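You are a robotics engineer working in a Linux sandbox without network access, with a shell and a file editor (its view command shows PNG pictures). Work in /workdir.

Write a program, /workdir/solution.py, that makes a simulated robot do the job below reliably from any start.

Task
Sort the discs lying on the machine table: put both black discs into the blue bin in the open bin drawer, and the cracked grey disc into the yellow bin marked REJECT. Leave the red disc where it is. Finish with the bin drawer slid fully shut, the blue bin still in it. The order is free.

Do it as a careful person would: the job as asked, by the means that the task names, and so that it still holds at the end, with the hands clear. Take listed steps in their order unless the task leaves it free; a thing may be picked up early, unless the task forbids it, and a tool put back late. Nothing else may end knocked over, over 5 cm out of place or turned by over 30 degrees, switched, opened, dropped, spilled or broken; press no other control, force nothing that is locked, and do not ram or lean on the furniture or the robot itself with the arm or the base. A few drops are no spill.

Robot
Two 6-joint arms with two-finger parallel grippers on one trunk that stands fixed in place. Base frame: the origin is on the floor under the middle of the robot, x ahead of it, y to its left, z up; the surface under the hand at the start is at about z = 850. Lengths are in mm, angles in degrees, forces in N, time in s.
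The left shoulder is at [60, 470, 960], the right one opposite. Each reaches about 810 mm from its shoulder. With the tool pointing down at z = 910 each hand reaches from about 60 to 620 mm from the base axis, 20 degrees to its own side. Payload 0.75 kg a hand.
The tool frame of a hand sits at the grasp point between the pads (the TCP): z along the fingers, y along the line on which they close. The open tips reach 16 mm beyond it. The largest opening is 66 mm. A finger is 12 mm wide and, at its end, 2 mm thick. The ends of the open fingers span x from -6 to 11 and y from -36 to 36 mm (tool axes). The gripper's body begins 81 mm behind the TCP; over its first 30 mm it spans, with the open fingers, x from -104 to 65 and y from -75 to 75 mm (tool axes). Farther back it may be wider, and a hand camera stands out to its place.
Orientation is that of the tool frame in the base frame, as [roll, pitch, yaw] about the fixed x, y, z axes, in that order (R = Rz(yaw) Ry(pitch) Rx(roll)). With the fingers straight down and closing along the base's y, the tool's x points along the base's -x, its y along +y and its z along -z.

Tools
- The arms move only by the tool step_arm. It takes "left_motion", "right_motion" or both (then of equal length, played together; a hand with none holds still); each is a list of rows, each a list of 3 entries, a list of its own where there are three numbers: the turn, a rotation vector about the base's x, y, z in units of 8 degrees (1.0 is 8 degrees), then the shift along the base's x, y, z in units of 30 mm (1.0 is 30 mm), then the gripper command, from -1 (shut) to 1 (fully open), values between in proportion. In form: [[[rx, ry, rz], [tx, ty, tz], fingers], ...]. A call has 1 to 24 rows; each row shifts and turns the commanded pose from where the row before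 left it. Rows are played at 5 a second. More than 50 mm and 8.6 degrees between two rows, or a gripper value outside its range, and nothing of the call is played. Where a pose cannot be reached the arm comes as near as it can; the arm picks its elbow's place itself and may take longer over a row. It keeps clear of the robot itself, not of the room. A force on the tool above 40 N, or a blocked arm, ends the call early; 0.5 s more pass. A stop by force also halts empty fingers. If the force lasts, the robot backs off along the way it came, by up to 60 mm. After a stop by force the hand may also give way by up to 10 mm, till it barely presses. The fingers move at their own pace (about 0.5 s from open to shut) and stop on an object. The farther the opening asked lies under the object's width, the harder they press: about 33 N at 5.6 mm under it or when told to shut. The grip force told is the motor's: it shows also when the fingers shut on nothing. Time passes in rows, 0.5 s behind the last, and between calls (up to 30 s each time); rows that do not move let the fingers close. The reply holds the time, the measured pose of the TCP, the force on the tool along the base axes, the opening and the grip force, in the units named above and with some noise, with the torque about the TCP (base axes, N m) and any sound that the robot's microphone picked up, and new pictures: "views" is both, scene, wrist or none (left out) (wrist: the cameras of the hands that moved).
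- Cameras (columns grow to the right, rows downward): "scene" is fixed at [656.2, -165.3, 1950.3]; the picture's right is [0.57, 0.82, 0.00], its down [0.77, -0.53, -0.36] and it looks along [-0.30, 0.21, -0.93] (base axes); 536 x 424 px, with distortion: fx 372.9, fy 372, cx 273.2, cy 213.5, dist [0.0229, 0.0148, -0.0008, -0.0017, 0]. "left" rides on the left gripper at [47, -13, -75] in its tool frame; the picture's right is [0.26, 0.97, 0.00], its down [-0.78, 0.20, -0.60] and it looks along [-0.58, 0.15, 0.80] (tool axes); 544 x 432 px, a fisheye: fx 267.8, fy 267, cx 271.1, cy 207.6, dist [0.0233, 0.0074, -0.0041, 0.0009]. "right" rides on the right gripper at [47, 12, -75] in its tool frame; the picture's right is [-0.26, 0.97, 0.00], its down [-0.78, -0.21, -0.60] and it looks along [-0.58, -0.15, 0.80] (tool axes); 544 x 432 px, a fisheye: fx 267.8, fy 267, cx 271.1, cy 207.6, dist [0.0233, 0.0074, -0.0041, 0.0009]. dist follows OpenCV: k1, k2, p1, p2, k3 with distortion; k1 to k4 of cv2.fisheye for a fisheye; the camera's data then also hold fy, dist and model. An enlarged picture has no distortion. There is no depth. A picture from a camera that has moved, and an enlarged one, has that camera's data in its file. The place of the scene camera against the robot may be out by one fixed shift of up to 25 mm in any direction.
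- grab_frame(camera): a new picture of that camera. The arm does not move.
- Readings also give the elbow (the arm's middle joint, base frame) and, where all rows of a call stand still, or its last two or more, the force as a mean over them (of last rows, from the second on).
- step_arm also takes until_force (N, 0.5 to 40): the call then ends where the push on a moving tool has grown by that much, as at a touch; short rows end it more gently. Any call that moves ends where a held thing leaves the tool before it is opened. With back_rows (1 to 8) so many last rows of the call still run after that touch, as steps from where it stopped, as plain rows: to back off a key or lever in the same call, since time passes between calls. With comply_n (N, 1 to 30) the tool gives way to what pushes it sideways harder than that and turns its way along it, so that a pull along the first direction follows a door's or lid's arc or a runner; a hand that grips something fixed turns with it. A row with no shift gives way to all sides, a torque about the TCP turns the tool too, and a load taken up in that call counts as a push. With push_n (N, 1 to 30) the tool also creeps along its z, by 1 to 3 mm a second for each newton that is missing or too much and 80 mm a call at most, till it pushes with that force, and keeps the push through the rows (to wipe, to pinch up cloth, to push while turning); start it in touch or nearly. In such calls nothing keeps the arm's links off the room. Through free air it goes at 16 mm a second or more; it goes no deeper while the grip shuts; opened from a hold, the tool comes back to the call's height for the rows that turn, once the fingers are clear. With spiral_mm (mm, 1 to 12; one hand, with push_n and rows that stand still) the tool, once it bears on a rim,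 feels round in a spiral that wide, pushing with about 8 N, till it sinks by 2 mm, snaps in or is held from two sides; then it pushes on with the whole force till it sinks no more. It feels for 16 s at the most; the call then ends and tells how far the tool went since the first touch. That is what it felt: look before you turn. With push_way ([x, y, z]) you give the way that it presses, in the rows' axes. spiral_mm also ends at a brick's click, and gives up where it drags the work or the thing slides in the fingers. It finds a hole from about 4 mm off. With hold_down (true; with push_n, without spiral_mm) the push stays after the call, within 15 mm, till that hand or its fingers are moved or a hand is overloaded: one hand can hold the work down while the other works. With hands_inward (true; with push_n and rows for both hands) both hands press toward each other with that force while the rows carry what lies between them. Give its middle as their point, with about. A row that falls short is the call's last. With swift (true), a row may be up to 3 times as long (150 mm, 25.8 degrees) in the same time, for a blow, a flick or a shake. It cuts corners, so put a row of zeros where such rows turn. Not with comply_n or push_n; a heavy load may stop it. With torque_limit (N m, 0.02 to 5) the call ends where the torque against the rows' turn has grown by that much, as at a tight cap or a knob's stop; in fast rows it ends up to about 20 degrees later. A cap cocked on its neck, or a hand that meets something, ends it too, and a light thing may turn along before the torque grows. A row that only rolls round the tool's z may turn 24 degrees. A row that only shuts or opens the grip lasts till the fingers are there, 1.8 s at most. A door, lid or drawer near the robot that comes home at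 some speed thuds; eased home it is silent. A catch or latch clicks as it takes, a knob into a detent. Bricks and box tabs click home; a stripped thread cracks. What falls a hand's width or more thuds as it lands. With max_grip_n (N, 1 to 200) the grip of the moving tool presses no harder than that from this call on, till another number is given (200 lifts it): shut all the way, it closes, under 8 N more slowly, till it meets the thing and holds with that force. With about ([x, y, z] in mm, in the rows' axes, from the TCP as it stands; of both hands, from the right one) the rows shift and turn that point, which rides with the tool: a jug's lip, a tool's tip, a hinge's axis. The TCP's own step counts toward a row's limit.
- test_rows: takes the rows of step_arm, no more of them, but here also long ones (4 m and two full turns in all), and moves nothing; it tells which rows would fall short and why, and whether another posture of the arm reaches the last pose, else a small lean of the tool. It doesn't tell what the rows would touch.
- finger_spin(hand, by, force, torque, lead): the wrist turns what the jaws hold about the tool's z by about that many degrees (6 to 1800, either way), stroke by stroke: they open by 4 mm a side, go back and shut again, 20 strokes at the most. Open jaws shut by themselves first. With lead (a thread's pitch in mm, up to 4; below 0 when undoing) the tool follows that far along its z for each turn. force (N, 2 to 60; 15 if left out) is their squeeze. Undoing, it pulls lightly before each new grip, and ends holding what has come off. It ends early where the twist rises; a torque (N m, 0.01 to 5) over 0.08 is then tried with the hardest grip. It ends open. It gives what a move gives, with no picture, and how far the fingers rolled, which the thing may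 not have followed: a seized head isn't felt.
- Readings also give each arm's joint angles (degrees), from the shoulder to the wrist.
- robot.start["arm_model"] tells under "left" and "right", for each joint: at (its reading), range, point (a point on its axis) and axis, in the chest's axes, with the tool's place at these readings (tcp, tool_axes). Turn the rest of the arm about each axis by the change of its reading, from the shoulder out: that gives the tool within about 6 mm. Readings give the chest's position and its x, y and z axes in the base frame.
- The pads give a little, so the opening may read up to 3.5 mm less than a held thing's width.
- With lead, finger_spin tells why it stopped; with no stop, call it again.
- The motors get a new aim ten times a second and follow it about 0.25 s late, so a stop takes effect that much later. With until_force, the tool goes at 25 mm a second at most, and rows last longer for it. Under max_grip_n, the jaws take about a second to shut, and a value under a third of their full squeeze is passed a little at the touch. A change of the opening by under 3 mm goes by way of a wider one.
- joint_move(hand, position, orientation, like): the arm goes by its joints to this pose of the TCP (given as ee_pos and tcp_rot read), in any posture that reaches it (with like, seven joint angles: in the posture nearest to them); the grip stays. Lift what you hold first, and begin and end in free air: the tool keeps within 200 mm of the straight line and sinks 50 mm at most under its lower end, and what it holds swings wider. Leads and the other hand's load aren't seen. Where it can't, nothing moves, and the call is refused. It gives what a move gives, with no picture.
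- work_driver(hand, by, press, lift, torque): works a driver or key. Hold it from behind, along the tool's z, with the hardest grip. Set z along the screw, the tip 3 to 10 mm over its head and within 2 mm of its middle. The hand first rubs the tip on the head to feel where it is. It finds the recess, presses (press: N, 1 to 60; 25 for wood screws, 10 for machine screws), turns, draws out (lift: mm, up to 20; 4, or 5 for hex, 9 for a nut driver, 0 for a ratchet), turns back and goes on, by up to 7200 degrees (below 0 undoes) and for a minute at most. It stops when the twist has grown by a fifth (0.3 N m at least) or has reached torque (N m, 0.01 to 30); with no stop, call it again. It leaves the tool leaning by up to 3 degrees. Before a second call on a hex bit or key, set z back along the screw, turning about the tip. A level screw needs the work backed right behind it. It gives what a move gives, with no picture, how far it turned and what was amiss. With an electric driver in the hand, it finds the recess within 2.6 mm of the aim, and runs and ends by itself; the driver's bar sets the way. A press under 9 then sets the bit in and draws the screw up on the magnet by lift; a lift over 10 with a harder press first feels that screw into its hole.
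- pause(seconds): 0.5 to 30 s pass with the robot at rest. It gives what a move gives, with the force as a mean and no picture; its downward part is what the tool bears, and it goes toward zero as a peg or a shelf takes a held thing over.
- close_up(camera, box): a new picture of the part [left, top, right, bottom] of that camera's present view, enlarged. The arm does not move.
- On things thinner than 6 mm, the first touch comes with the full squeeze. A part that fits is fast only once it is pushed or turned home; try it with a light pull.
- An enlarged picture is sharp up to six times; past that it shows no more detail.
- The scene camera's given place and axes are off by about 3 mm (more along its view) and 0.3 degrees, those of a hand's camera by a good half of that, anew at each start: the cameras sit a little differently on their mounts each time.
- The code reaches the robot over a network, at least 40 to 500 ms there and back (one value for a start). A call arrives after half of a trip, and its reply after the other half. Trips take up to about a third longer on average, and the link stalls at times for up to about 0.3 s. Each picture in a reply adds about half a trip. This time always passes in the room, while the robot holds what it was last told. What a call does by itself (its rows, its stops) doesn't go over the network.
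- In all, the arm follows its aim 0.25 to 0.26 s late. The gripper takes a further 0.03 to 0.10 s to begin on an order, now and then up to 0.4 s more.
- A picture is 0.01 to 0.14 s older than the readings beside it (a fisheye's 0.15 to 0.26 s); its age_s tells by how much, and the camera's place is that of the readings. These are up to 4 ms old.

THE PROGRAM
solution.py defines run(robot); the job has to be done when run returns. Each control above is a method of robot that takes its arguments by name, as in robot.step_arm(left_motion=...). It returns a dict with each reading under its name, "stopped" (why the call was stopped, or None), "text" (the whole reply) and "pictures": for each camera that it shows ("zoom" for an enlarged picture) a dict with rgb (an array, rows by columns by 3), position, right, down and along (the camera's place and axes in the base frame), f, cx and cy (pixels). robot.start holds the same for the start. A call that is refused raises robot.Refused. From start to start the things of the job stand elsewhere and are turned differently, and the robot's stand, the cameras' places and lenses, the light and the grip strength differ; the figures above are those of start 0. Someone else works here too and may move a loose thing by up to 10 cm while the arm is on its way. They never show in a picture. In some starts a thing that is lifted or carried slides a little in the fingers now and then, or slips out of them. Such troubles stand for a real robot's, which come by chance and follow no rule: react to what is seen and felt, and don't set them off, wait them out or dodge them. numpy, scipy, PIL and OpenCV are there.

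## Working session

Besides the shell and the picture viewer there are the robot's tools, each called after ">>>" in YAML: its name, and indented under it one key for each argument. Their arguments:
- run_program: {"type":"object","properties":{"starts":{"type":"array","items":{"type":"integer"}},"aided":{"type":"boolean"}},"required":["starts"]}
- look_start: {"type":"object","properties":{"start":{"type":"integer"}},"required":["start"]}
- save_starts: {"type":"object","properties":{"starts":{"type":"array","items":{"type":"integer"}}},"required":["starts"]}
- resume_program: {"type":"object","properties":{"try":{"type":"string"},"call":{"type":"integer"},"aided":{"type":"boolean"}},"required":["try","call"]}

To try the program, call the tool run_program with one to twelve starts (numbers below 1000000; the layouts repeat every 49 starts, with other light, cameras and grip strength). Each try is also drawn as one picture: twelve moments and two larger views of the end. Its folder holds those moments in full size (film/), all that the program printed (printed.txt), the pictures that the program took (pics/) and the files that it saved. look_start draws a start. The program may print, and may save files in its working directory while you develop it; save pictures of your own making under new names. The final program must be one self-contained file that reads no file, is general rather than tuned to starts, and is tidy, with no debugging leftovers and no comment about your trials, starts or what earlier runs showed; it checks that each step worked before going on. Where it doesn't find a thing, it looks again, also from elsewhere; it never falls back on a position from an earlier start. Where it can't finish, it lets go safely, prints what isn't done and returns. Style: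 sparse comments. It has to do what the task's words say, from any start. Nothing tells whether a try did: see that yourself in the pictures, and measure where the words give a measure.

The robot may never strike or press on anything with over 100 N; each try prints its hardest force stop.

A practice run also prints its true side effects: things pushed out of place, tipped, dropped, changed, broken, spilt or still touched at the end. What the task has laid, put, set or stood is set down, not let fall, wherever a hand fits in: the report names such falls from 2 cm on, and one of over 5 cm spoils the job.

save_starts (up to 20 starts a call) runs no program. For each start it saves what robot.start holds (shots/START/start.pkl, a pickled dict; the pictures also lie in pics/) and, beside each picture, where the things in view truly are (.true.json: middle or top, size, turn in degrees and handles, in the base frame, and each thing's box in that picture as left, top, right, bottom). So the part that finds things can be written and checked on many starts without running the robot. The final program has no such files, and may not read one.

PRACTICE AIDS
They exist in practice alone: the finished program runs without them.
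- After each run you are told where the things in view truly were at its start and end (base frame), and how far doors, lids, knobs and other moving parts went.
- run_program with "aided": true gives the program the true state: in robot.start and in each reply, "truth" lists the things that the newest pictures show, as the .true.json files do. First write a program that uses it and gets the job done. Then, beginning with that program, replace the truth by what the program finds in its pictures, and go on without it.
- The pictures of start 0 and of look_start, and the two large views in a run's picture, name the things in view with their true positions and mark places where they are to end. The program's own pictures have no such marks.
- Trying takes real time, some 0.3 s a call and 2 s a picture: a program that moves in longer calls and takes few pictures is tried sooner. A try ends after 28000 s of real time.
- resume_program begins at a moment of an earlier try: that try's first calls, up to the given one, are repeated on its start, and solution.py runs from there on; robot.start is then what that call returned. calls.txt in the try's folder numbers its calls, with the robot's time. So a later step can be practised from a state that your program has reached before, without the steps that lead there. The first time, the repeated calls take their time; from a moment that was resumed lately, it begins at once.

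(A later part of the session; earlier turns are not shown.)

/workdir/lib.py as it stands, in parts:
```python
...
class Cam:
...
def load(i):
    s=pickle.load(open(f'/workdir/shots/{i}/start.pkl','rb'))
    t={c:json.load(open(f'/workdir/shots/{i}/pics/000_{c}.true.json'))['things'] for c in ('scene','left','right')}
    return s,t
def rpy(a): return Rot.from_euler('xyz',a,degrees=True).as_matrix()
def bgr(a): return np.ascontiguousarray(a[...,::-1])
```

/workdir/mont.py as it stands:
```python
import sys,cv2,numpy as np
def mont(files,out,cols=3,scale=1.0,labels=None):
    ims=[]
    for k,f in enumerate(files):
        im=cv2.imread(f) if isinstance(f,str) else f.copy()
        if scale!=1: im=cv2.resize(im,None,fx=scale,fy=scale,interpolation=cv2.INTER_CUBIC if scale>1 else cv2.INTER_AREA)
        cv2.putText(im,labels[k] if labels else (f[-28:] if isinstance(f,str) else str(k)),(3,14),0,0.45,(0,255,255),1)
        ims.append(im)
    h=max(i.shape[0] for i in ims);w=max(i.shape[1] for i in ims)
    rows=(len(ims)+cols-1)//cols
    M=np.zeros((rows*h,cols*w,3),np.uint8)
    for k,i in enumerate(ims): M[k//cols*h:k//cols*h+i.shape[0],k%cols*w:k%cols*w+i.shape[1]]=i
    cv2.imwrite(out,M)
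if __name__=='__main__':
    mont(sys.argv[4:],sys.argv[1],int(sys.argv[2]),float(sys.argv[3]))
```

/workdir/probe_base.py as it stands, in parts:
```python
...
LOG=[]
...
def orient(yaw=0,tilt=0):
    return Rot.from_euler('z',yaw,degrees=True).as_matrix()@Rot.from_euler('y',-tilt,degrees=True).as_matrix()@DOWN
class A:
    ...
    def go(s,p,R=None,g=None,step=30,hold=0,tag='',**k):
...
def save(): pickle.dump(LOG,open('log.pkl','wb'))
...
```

View /workdir/v/a.png

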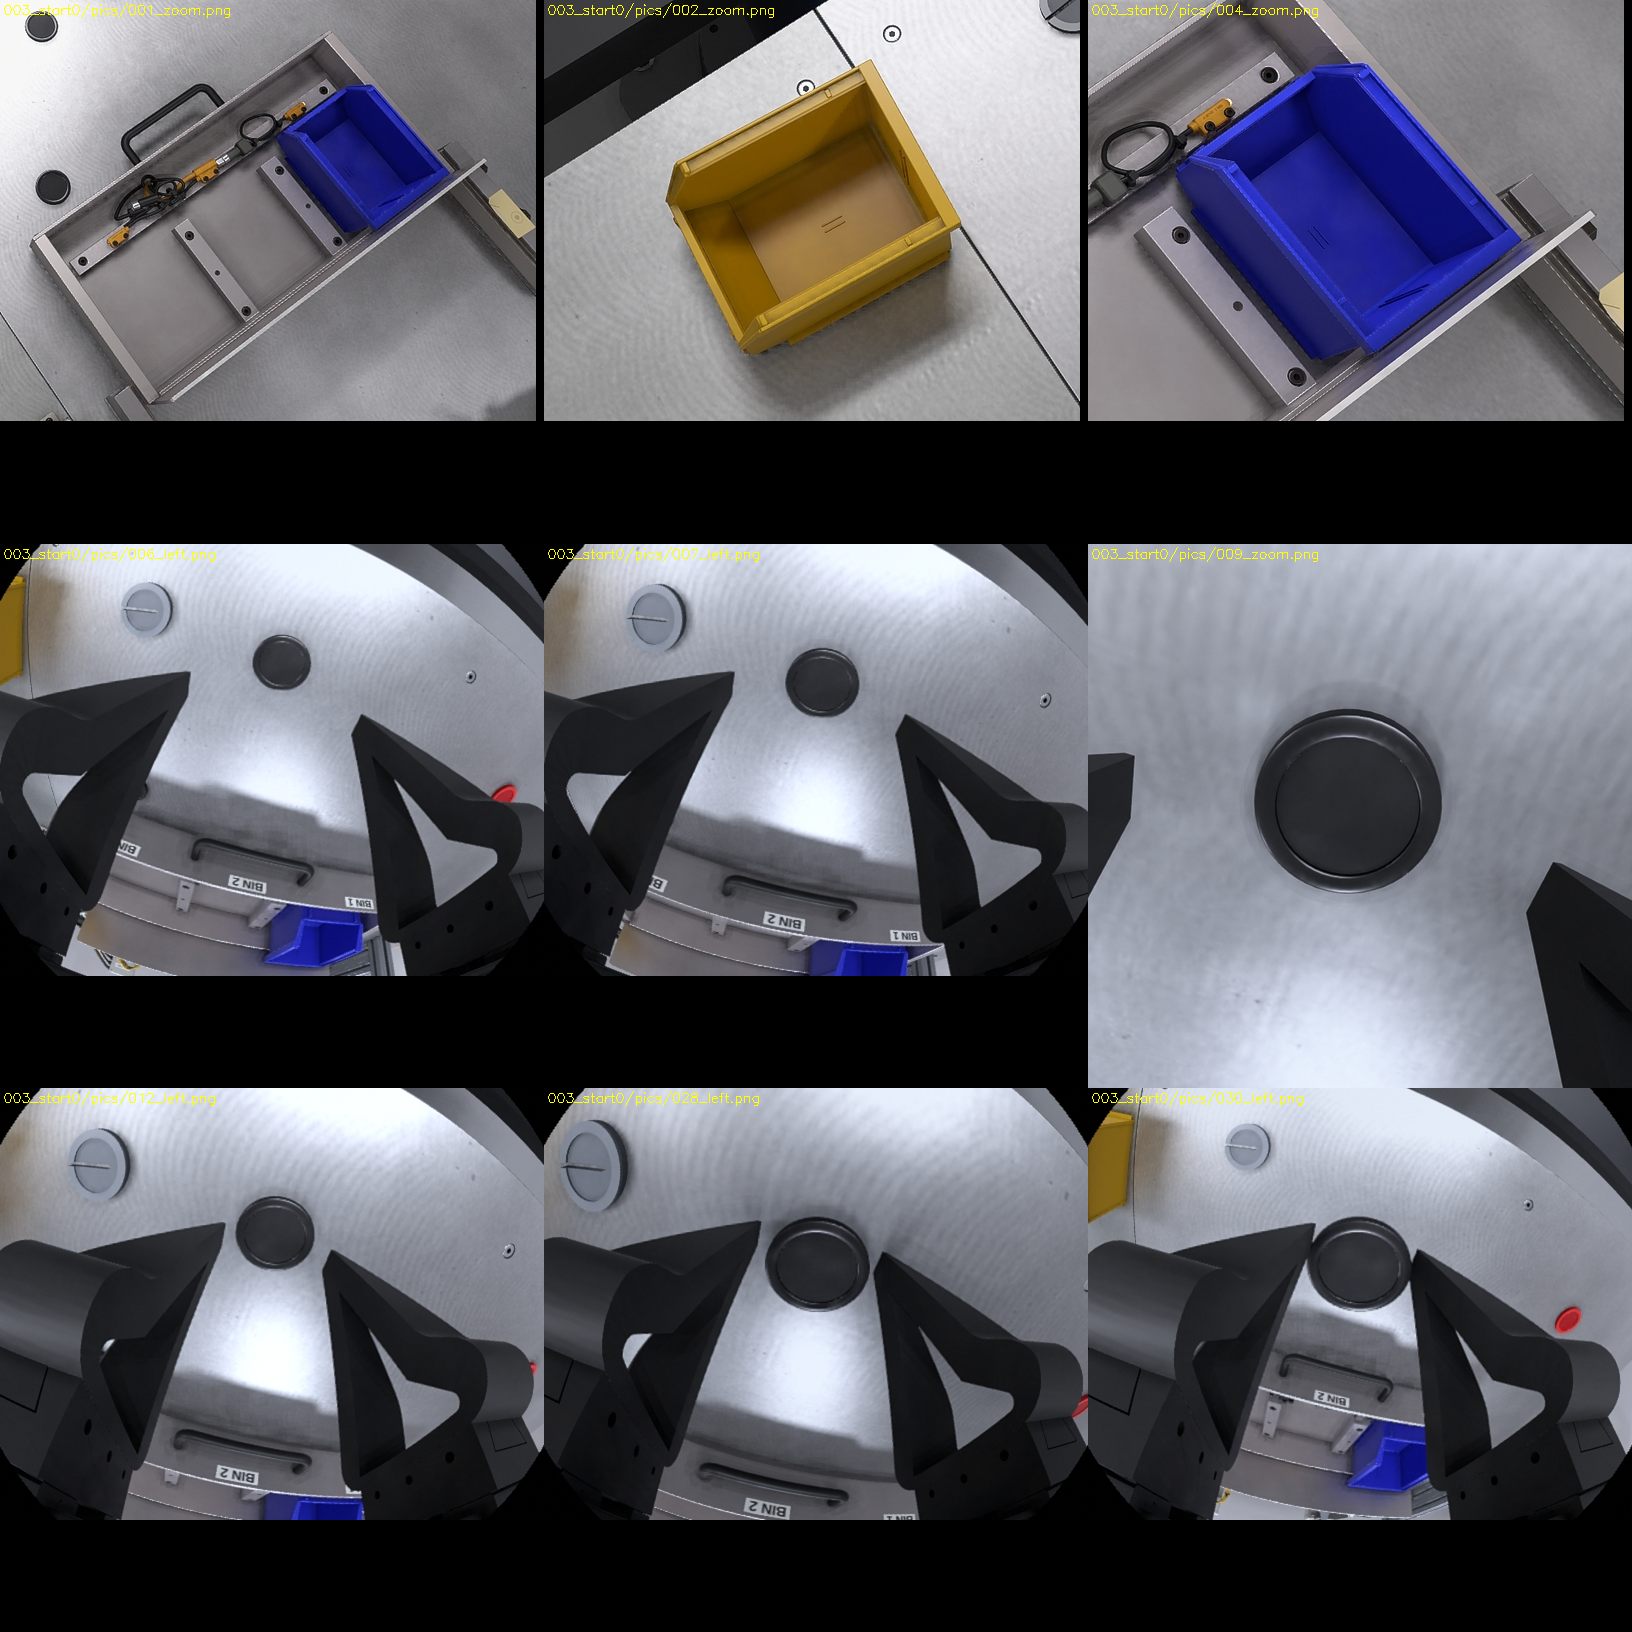

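View /workdir/v/b.png

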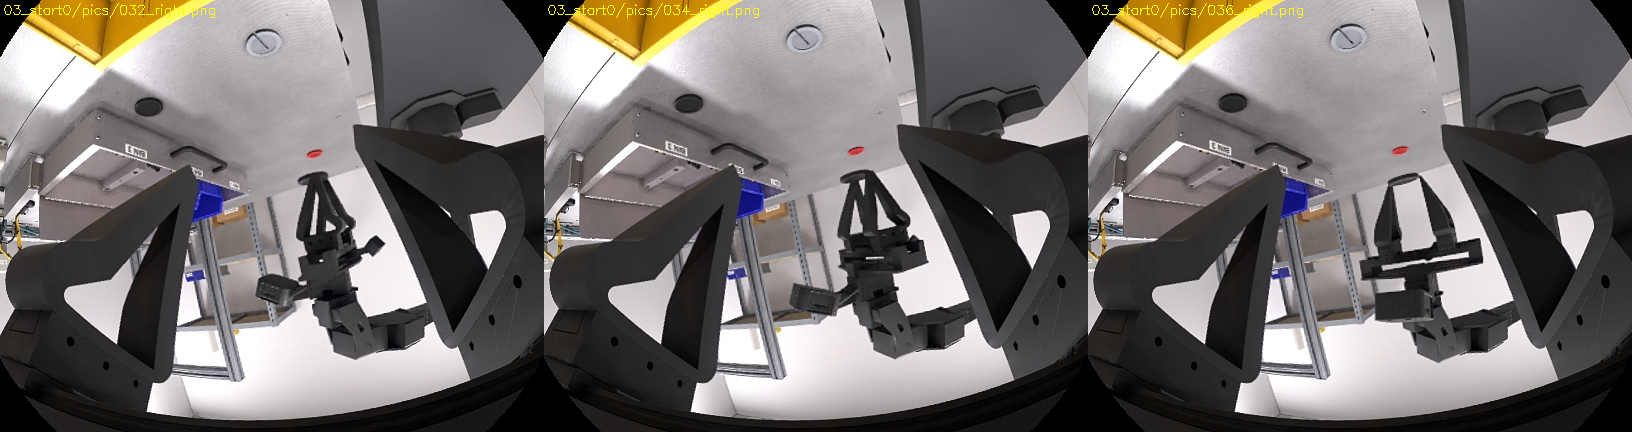

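```bash
cd /workdir; cat probe_base.py > solution.py; cat >> solution.py <<'E'
def proj(p,P):
    c=(np.array(P,float)-p['position'])@np.array([p['right'],p['down'],p['along']]).T
    r=np.hypot(c[0],c[1]);t=np.arctan2(r,c[2]);t*=1+0.0233*t*t
    return p['cx']+p['f']*t*c[0]/r,p['cy']+p['f']*t*c[1]/r
def zoom(robot,cam,pic,P,h,tag):
    u,v=proj(pic,P); r=robot.close_up(camera=cam,box=[int(max(0,u-h)),int(max(0,v-h)),int(min(543,u+h)),int(min(431,v+h))]); LOG.append((tag,r))
def run(robot):
    LOG.append(('start',robot.start))
    L=A(robot,'left');Rr=A(robot,'right')
    L.go([328,200,1020],orient(),g=0.2,tag='l')
    Rr.go([300,-200,1150],orient(60,40),tag='r')
    r=Rr.go([328,-130,1060],orient(90,55),tag='r',views='wrist')
    pic=r['pictures']['right']
    zoom(robot,'right',pic,[328,200,1080],85,'side')
    zoom(robot,'right',pic,[328,200,1045],45,'side2')
    L.go([328,200,1020],orient(-90),tag='yaw')
    zoom(robot,'right',pic,[328,200,1080],85,'front')
    zoom(robot,'right',pic,[328,200,1045],45,'front2')
    L.go([328,200,1020],orient(0),g=1,tag='yaw')
    Rr.go([300,-300,1150],orient(0,0),tag='r')
    for p,o in (([400,337,1000],orient(0,20)),([520,337,1020],orient(0,20)),([600,337,1020],orient(0,25)),([500,480,980],orient(-60,30))):
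        r=L.go(p,o,tag='blue',views='wrist')
        zoom(robot,'left',r['pictures']['left'],[663,337,900],100,'bluez')
    L.go([330,300,1100],orient(0,0),tag='l')
    for p,o in (([353,-143,1020],orient(0,0)),([353,-300,950],orient(90,40)),([200,-143,960],orient(0,20))):
        Rr.go(Rr.p+[0,0,80],tag='up')
        Rr.go(np.array(p)+[0,0,100],o,tag='up')
        r=Rr.go(p,o,tag='yel',views='wrist')
        zoom(robot,'right',r['pictures']['right'],[353,-143,890],110,'yelz')
    save()
E
```

```text
(no output)
```

>>> run_program:
  starts: [0]
  aided: true

```text
start 0: the program ran to its end; ended at 51 s after 31 calls; force stops 0; side effects: none; picture: runs/004_start0/film.png
truly, at the start (base frame, mm): black disc middle [495.0, 53.0, 852.0], turned 77.0 degrees; blue bin middle [663.0, 337.0, 902.0], turned -90.0 degrees; black disc middle [328.0, 158.0, 852.0], turned -112.0 degrees; grey disc middle [319.0, 54.0, 852.0], turned -84.0 degrees; parts bin middle [353.0, -143.0, 889.0], turned -5.0 degrees; bin drawer middle [649.0, 200.0, 884.0], slid to 170.0 (shut 0.0, open 170.0); red disc middle [362.0, 450.0, 852.0], turned -90.0 degrees
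truly, at the end (base frame, mm): black disc middle [495.0, 53.0, 852.0], turned 77.0 degrees; blue bin middle [663.0, 337.0, 902.0], turned -90.0 degrees; black disc middle [328.0, 158.0, 852.0], turned -112.0 degrees; grey disc middle [319.0, 54.0, 852.0], turned -84.0 degrees; parts bin middle [353.0, -143.0, 889.0], turned -5.0 degrees; bin drawer middle [649.0, 200.0, 884.0], slid to 170.0 (shut 0.0, open 170.0); red disc middle [362.0, 450.0, 852.0], turned -90.0 degrees
truly, parts that move: bin drawer slides from 0 (shut) to 170 (open) mm: 170 at the start, 170 to 170 on the way, 170 at the end
l left t 1.7 cmd [ 328.  200. 1020.] err [-1.5  1.6  5.9] rot [-0.3 -0.4 -0.1] F [2.7, -1.3, 6.3] w 40.2 0.1 None
r right t 4.7 cmd [ 300. -200. 1150.] err [-1.  -2.7  3.3] rot [ 0.3 -0.2 -0.6] F [0.5, -0.4, 7.0] w 66.1 0.1 None
r right t 6.4 cmd [ 328. -130. 1060.] err [-1.8  0.4  1.5] rot [ 0.1 -0.6 -0. ] F [-1.1, 2.4, 4.6] w 66.1 0.1 None
yaw left t 10.7 cmd [ 328.  200. 1020.] err [-2.8  1.5  1.3] rot [-0.4  0.9  0.3] F [-10.3, 10.3, -6.9] w 40.2 0.1 None
yaw left t 14.8 cmd [ 328.  200. 1020.] err [-0.5  0.8  1. ] rot [-0.1 -0.2 -0.6] F [-3.6, 3.4, -1.5] w 66.0 0.1 None
r right t 18.7 cmd [ 300. -300. 1150.] err [-1.8  0.5 -0.9] rot [-0.2 -0.5  0.5] F [-10.0, -5.9, -10.1] w 66.1 0.1 None
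blue left t 20.7 cmd [ 400.  337. 1000.] err [-0.4 -2.6 -4.5] rot [ 0.3  1.1 -0.2] F [12.6, -7.6, 3.0] w 66.0 0.0 None
blue left t 22.9 cmd [ 520.  337. 1020.] err [-5.   0.3 -0.2] rot [-0.1  0.  -0.3] F [-15.2, 4.9, -6.6] w 66.0 0.1 None
blue left t 24.8 cmd [ 600.  337. 1020.] err [-4.5 -0.9 -1.9] rot [-0.3  0.6 -0.3] F [-17.8, 4.7, -5.0] w 66.0 0.1 None
blue left t 27.9 cmd [500. 480. 980.] err [ 0.6  0.2 -3.3] rot [-0.8  1.  -0.3] F [6.4, 0.2, 1.0] w 66.0 0.0 None
l left t 31.2 cmd [ 330.  300. 1100.] err [-0.6  2.6  0. ] rot [-0.1 -0.1 -0. ] F [-8.5, 5.5, -10.1] w 66.0 0.0 None
up right t 32.6 cmd [ 300. -300. 1230.] err [0.4 2.  0.9] rot [-0.3 -0.4 -0.1] F [-9.5, -5.9, -14.4] w 66.1 0.1 None
up right t 34.8 cmd [ 353. -143. 1120.] err [-0.9 -2.1 -1.2] rot [-0.8  0.2  0. ] F [-12.0, -14.2, -10.5] w 66.1 0.1 None
yel right t 36.3 cmd [ 353. -143. 1020.] err [  0.2   1.2 -13.7] rot [-1.8  1.  -0.1] F [14.4, 15.2, 3.3] w 66.1 0.1 None
up right t 38.1 cmd [ 353. -143. 1100.] err [-0.6  1.4 -5.1] rot [-0.7  0.  -0.1] F [-10.2, -12.7, -9.8] w 66.1 0.1 None
up right t 41.8 cmd [ 353. -300. 1050.] err [-0.8  0.6  1.8] rot [ 0.2 -0.2 -0.2] F [1.1, 2.0, 4.1] w 66.1 0.0 None
yel right t 43.4 cmd [ 353. -300.  950.] err [-1.7  0.4  3.1] rot [ 0.4 -0.1  0.1] F [1.8, -0.8, 6.0] w 66.1 0.0 None
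up right t 45.2 cmd [ 353. -300. 1030.] err [ -0.7   1.5 -12.2] rot [ 0.2  2.  -0. ] F [1.9, 1.1, -8.9] w 66.1 0.1 None
up right t 48.8 cmd [ 200. -143. 1060.] err [ 0.1 -2.  -3.3] rot [-0.7 -0.8  0.4] F [-1.4, -11.5, -6.4] w 66.1 0.0 None
yel right t 50.3 cmd [ 200. -143.  960.] err [-0.8 -0.3  2.6] rot [-0.1 -0.7 -0.2] F [0.7, 1.1, 6.0] w 66.1 0.1 None
```

```bash
cd /workdir; cat > e2.py <<'E'
from lib import *
from mont import mont
L=pickle.load(open('runs/004_start0/log.pkl','rb'))
ims=[];lab=[]
for i,(t,r) in enumerate(L):
    if 'zoom' in r.get('pictures',{}):
        ims.append(bgr(r['pictures']['zoom']['rgb']));lab.append(f'{i} {t}')
g=lambda a:((a/255.)**0.55*255).astype(np.uint8)
mont([g(a) for a in ims[:4]],'v/a.png',4,0.9,lab[:4])
mont(ims[4:],'v/b.png',4,0.85,lab[4:])
E
python3 e2.py
```

```text
(no output)
```

View /workdir/v/a.png

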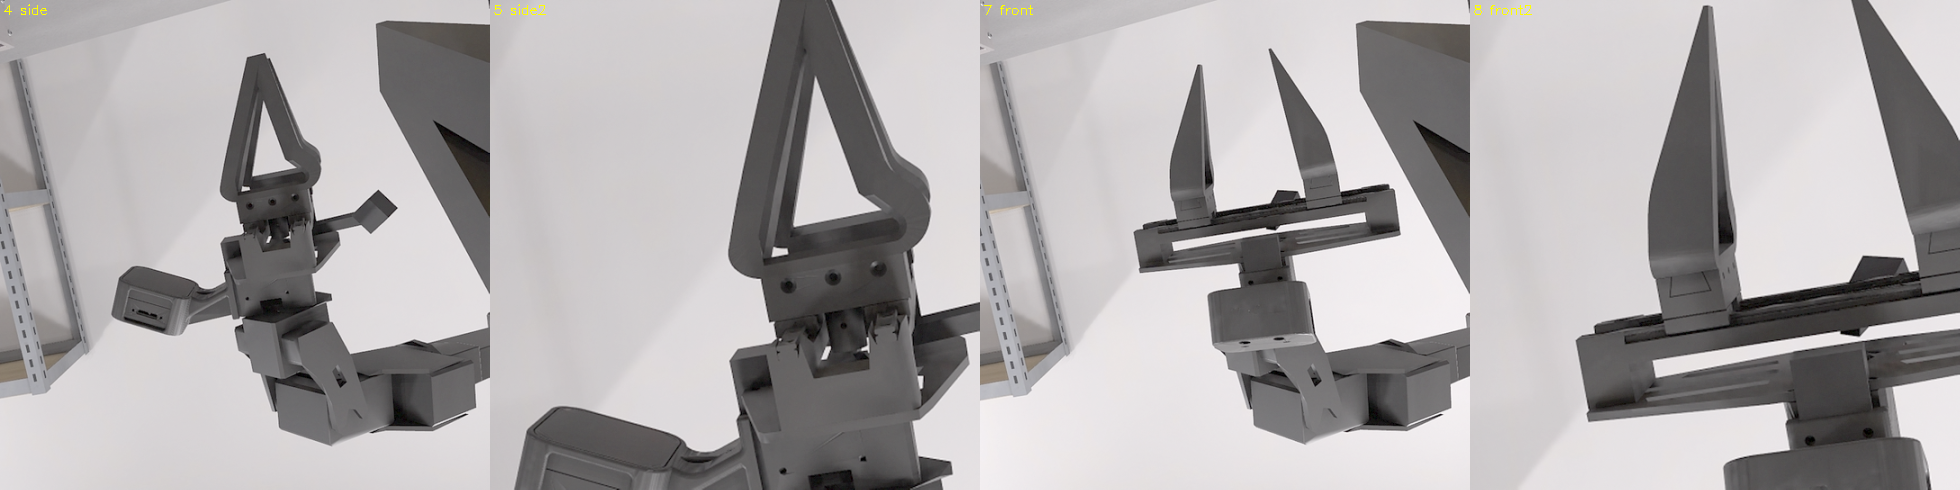

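View /workdir/v/b.png

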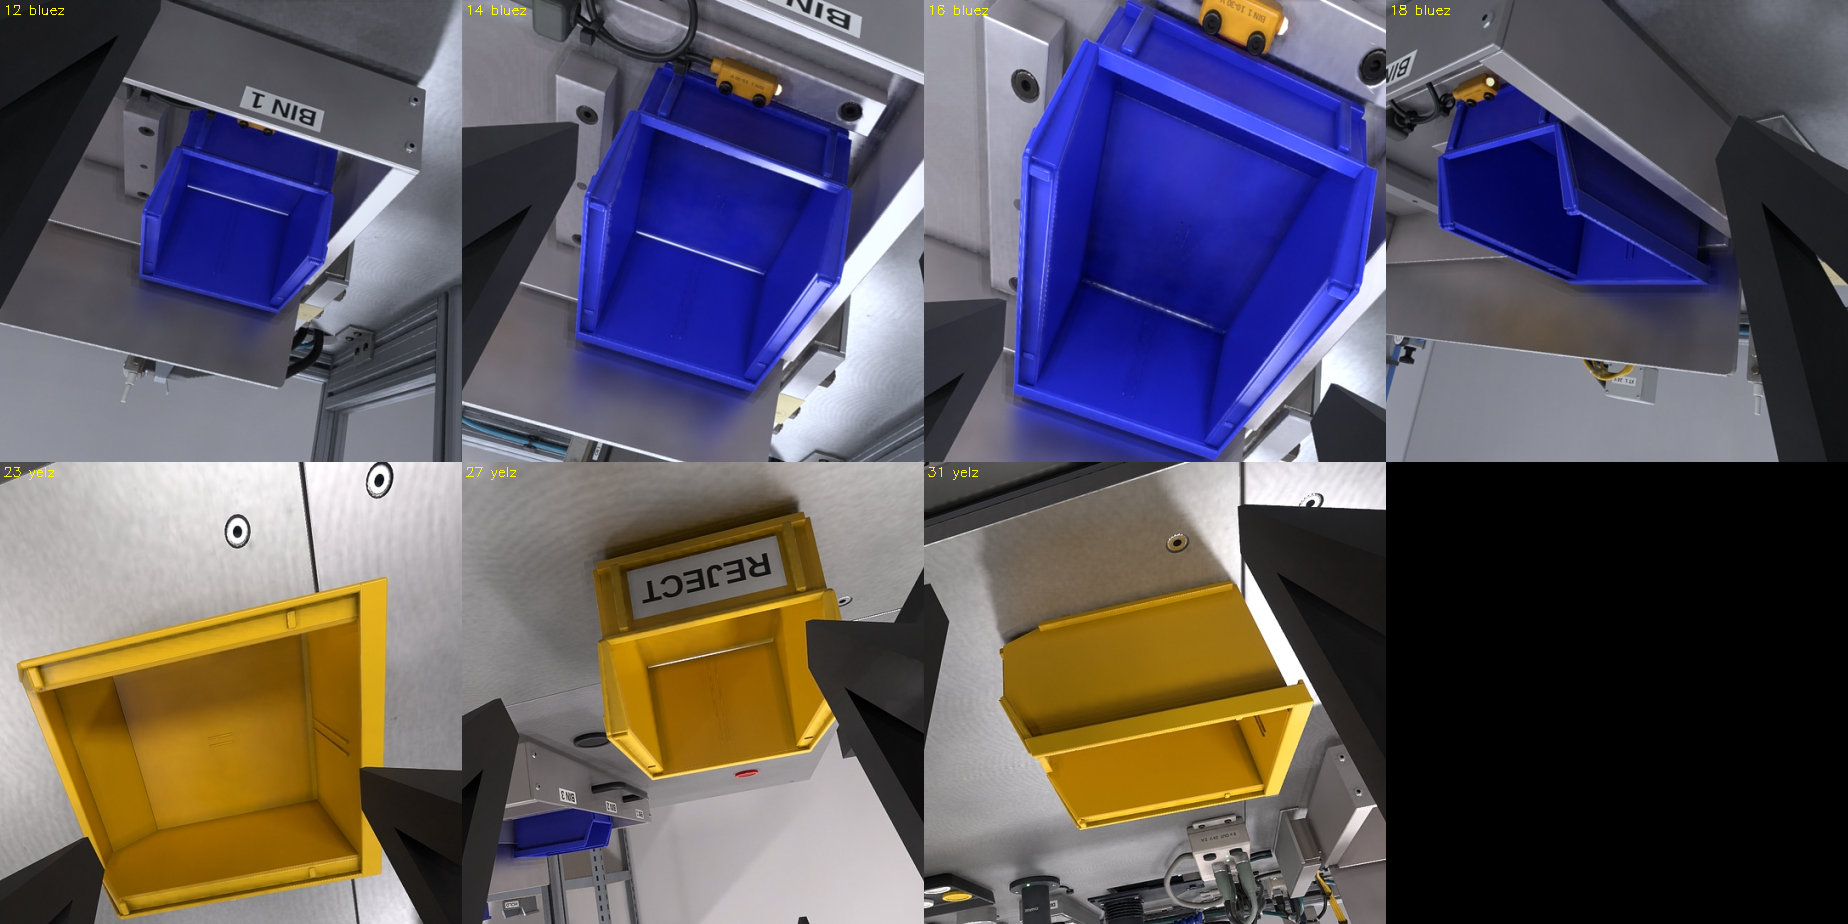

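```bash
cd /workdir; cat > e3.py <<'E'
from lib import *
from mont import mont
def plane(cam,o,a,b,ra,rb,s=4,gam=0.6):
    A,B=np.meshgrid(np.arange(ra[0],ra[1],1/s),np.arange(rb[0],rb[1],1/s))
    uv=cam.proj(o+A[...,None]*a+B[...,None]*b).astype(np.float32)
    im=bgr(cv2.remap(cam.rgb,uv[...,0],uv[...,1],cv2.INTER_CUBIC)); im=((im/255.)**gam*255).astype(np.uint8)
    ov=im.copy()
    for x in range(int(np.ceil(ra[0]/10)*10),ra[1],10):
        cv2.line(ov,(int((x-ra[0])*s),0),(int((x-ra[0])*s),9999),(0,0,255) if x%50==0 else (0,255,0),1)
    for y in range(int(np.ceil(rb[0]/10)*10),rb[1],10):
        cv2.line(ov,(0,int((y-rb[0])*s)),(9999,int((y-rb[0])*s)),(0,0,255) if y%50==0 else (0,255,0),1)
    return cv2.addWeighted(im,0.7,ov,0.3,0)
if __name__=='__main__':
    L=pickle.load(open('runs/004_start0/log.pkl','rb'))
    ims=[]
    def tool(i,tipuv,tipuv2,side):
        r=L[i][1]; cam=Cam(r['pictures']['zoom']); rr=L[i-1][1]
        R=rpy(rr['left_tcp_rot']); p=np.array(rr['left_ee_pos'])+R@[0,0,16]
        ray=cam.ray(np.array(tipuv)); n=R[:,1] if side else R[:,0]
        if side: p=p-20*n*np.sign(n@ray)
        o=cam.pos+ray*((p-cam.pos)@n)/(ray@n)
        return plane(cam,o,R[:,0] if side else R[:,1],-R[:,2],(-110,80) if side else (-90,90),(-10,150))
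    ims.append(tool(4,[256/0.9,55/0.9],None,True))
    ims.append(tool(7,[(1235.5-980)/0.9,57/0.9],None,False))
    mont(ims,'v/a.png',2,1,['side','front'])
    L=pickle.load(open('runs/003_start0/log.pkl','rb'))
    cam=Cam(L[2][1]['pictures']['zoom'])
    # correct scene shift with the discs
    s,t=load(0); c0=Cam(s['pictures']['scene'])
    P=np.array([x['centre'] for x in t['scene'] if 'disc' in x['name']]);U=np.array([[(x['box'][0]+x['box'][2])/2-0.5,(x['box'][1]+x['box'][3])/2-.5] for x in t['scene'] if 'disc' in x['name']])
    sh=least_squares(lambda d:np.r_[(c0.proj(P-d)-U).ravel(),d*0.005],np.zeros(3)).x; print(sh)
    cam.pos+=sh
    R=rpy([0,0,-5]); ims=[plane(cam,np.array([353,-143,z]),R[:,1],R[:,0],(-80,80),(-70,70),3,1) for z in (928,893,853)]
    mont(ims,'v/b.png',3,1,['928','893','853'])
E
python3 e3.py
```

```text
[-15.04570712  -4.90484473   0.2378697 ]
```

View /workdir/v/a.png

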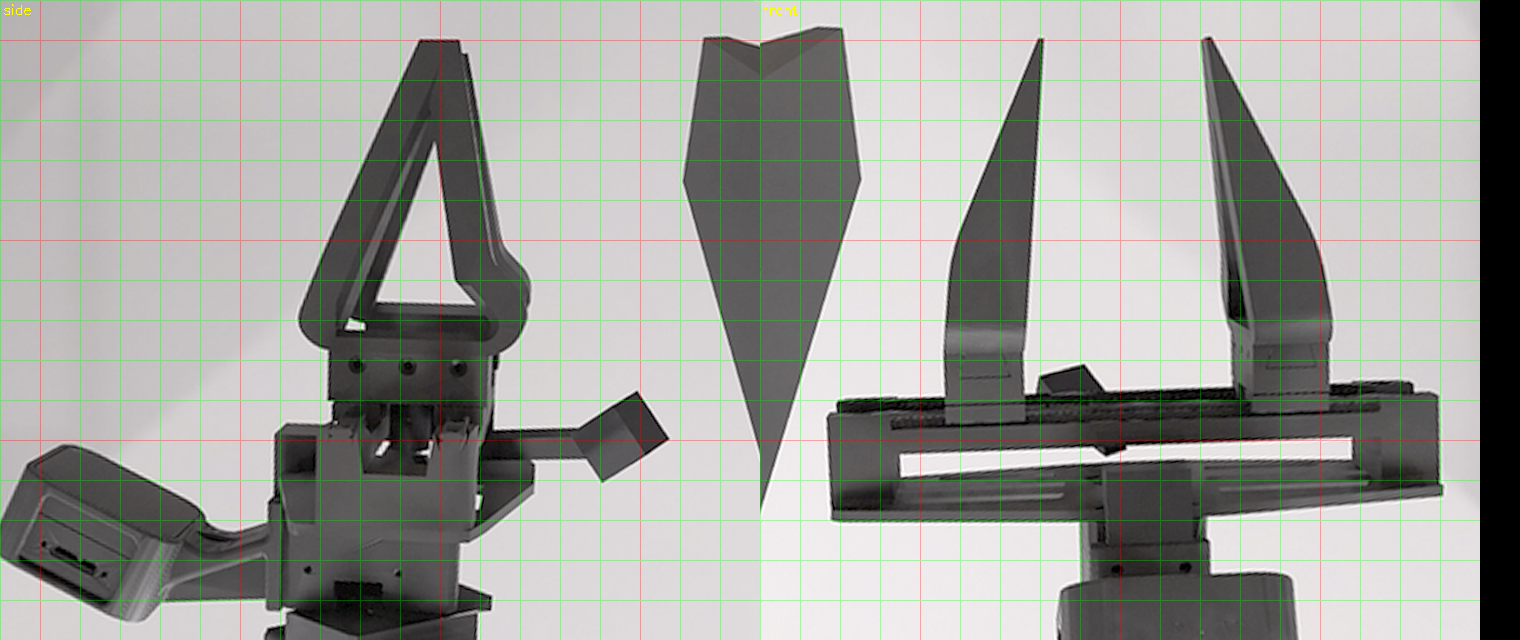

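View /workdir/v/b.png

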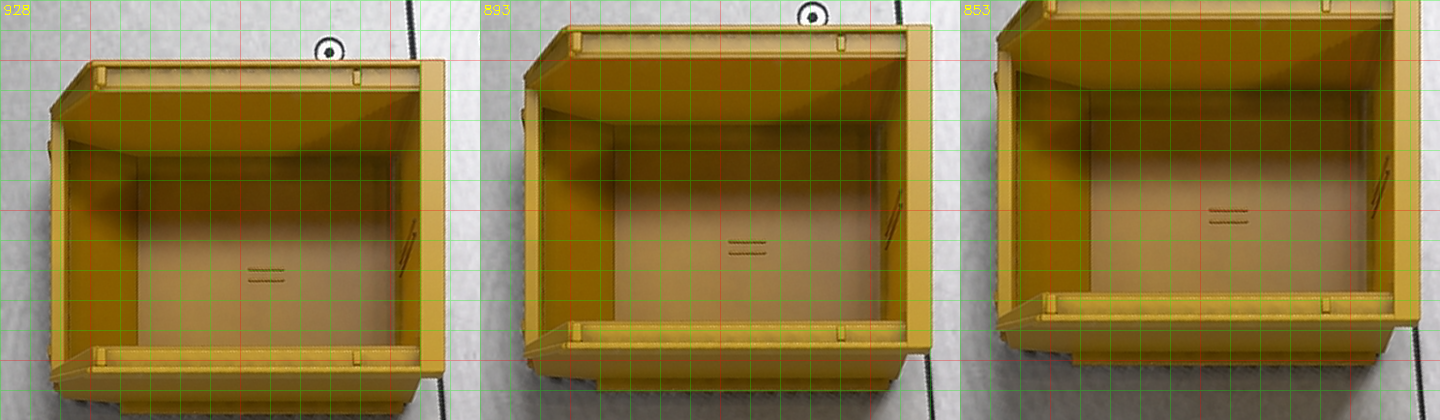

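```bash
cd /workdir; cat probe_base.py > solution.py; cat >> solution.py <<'E'
def shot(robot,a,r,c,tag):
    t=[x for x in r['truth'] if 'disc' in x['name'] and np.hypot(*(np.array(x['centre'])-c)[:2])<110 and x['name']==tag[0]]
    pic=r['pictures'][a.side]
    t=min(t,key=lambda x:np.hypot(*(np.array(x['centre'])-c)[:2]))
    P=np.array(t['centre'],float)
    cc=(P-pic['position'])@np.array([pic['right'],pic['down'],pic['along']]).T
    rr=np.hypot(cc[0],cc[1]);th=np.arctan2(rr,cc[2]);u,v=pic['cx']+pic['f']*th*cc[0]/rr,pic['cy']+pic['f']*th*cc[1]/rr
    h=pic['f']*38/np.linalg.norm(cc)
    z=robot.close_up(camera=a.side,box=[int(max(0,u-h)),int(max(0,v-h)),int(u+h),int(v+h)])
    LOG.append((('zoom',a.side,t),z))
def run(robot):
    LOG.append(('start',robot.start))
    L=A(robot,'left');Rr=A(robot,'right')
    Rr.go([280,-470,1150],tag='park');L.go([280,470,1150],tag='park')
    rng=np.random.default_rng(int(robot.start['left_ee_pos'][1]))
    first=True
    for t in robot.start['truth']:
        if 'disc' not in t['name']: continue
        c=np.array(t['centre'],float)
        d=[np.hypot(c[0]-60,c[1]-s*470) for s in (1,-1)]
        if min(d)>570 or c[0]>470: continue
        a=L if d[0]<d[1] else Rr
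        yaw=0 if first else rng.uniform(-60,60); first=False
        a.go([c[0],c[1],1050],orient(yaw),tag='over')
        for z in (940,900):
            r=a.go([c[0],c[1],z],views='wrist',tag=f'z{z}',hold=1); shot(robot,a,r,c,(t['name'],))
        R=Rot.from_rotvec([4,0,0],degrees=True).as_matrix()@orient(yaw)
        r=a.go([c[0],c[1],895],R,views='wrist',tag='roll',hold=1); shot(robot,a,r,c,(t['name'],))
        a.go([c[0],c[1],1050],orient(yaw),tag='up')
        a.go([280,470 if a is L else -470,1100],orient(),tag='park')
    save()
E
```

```text
(no output)
```

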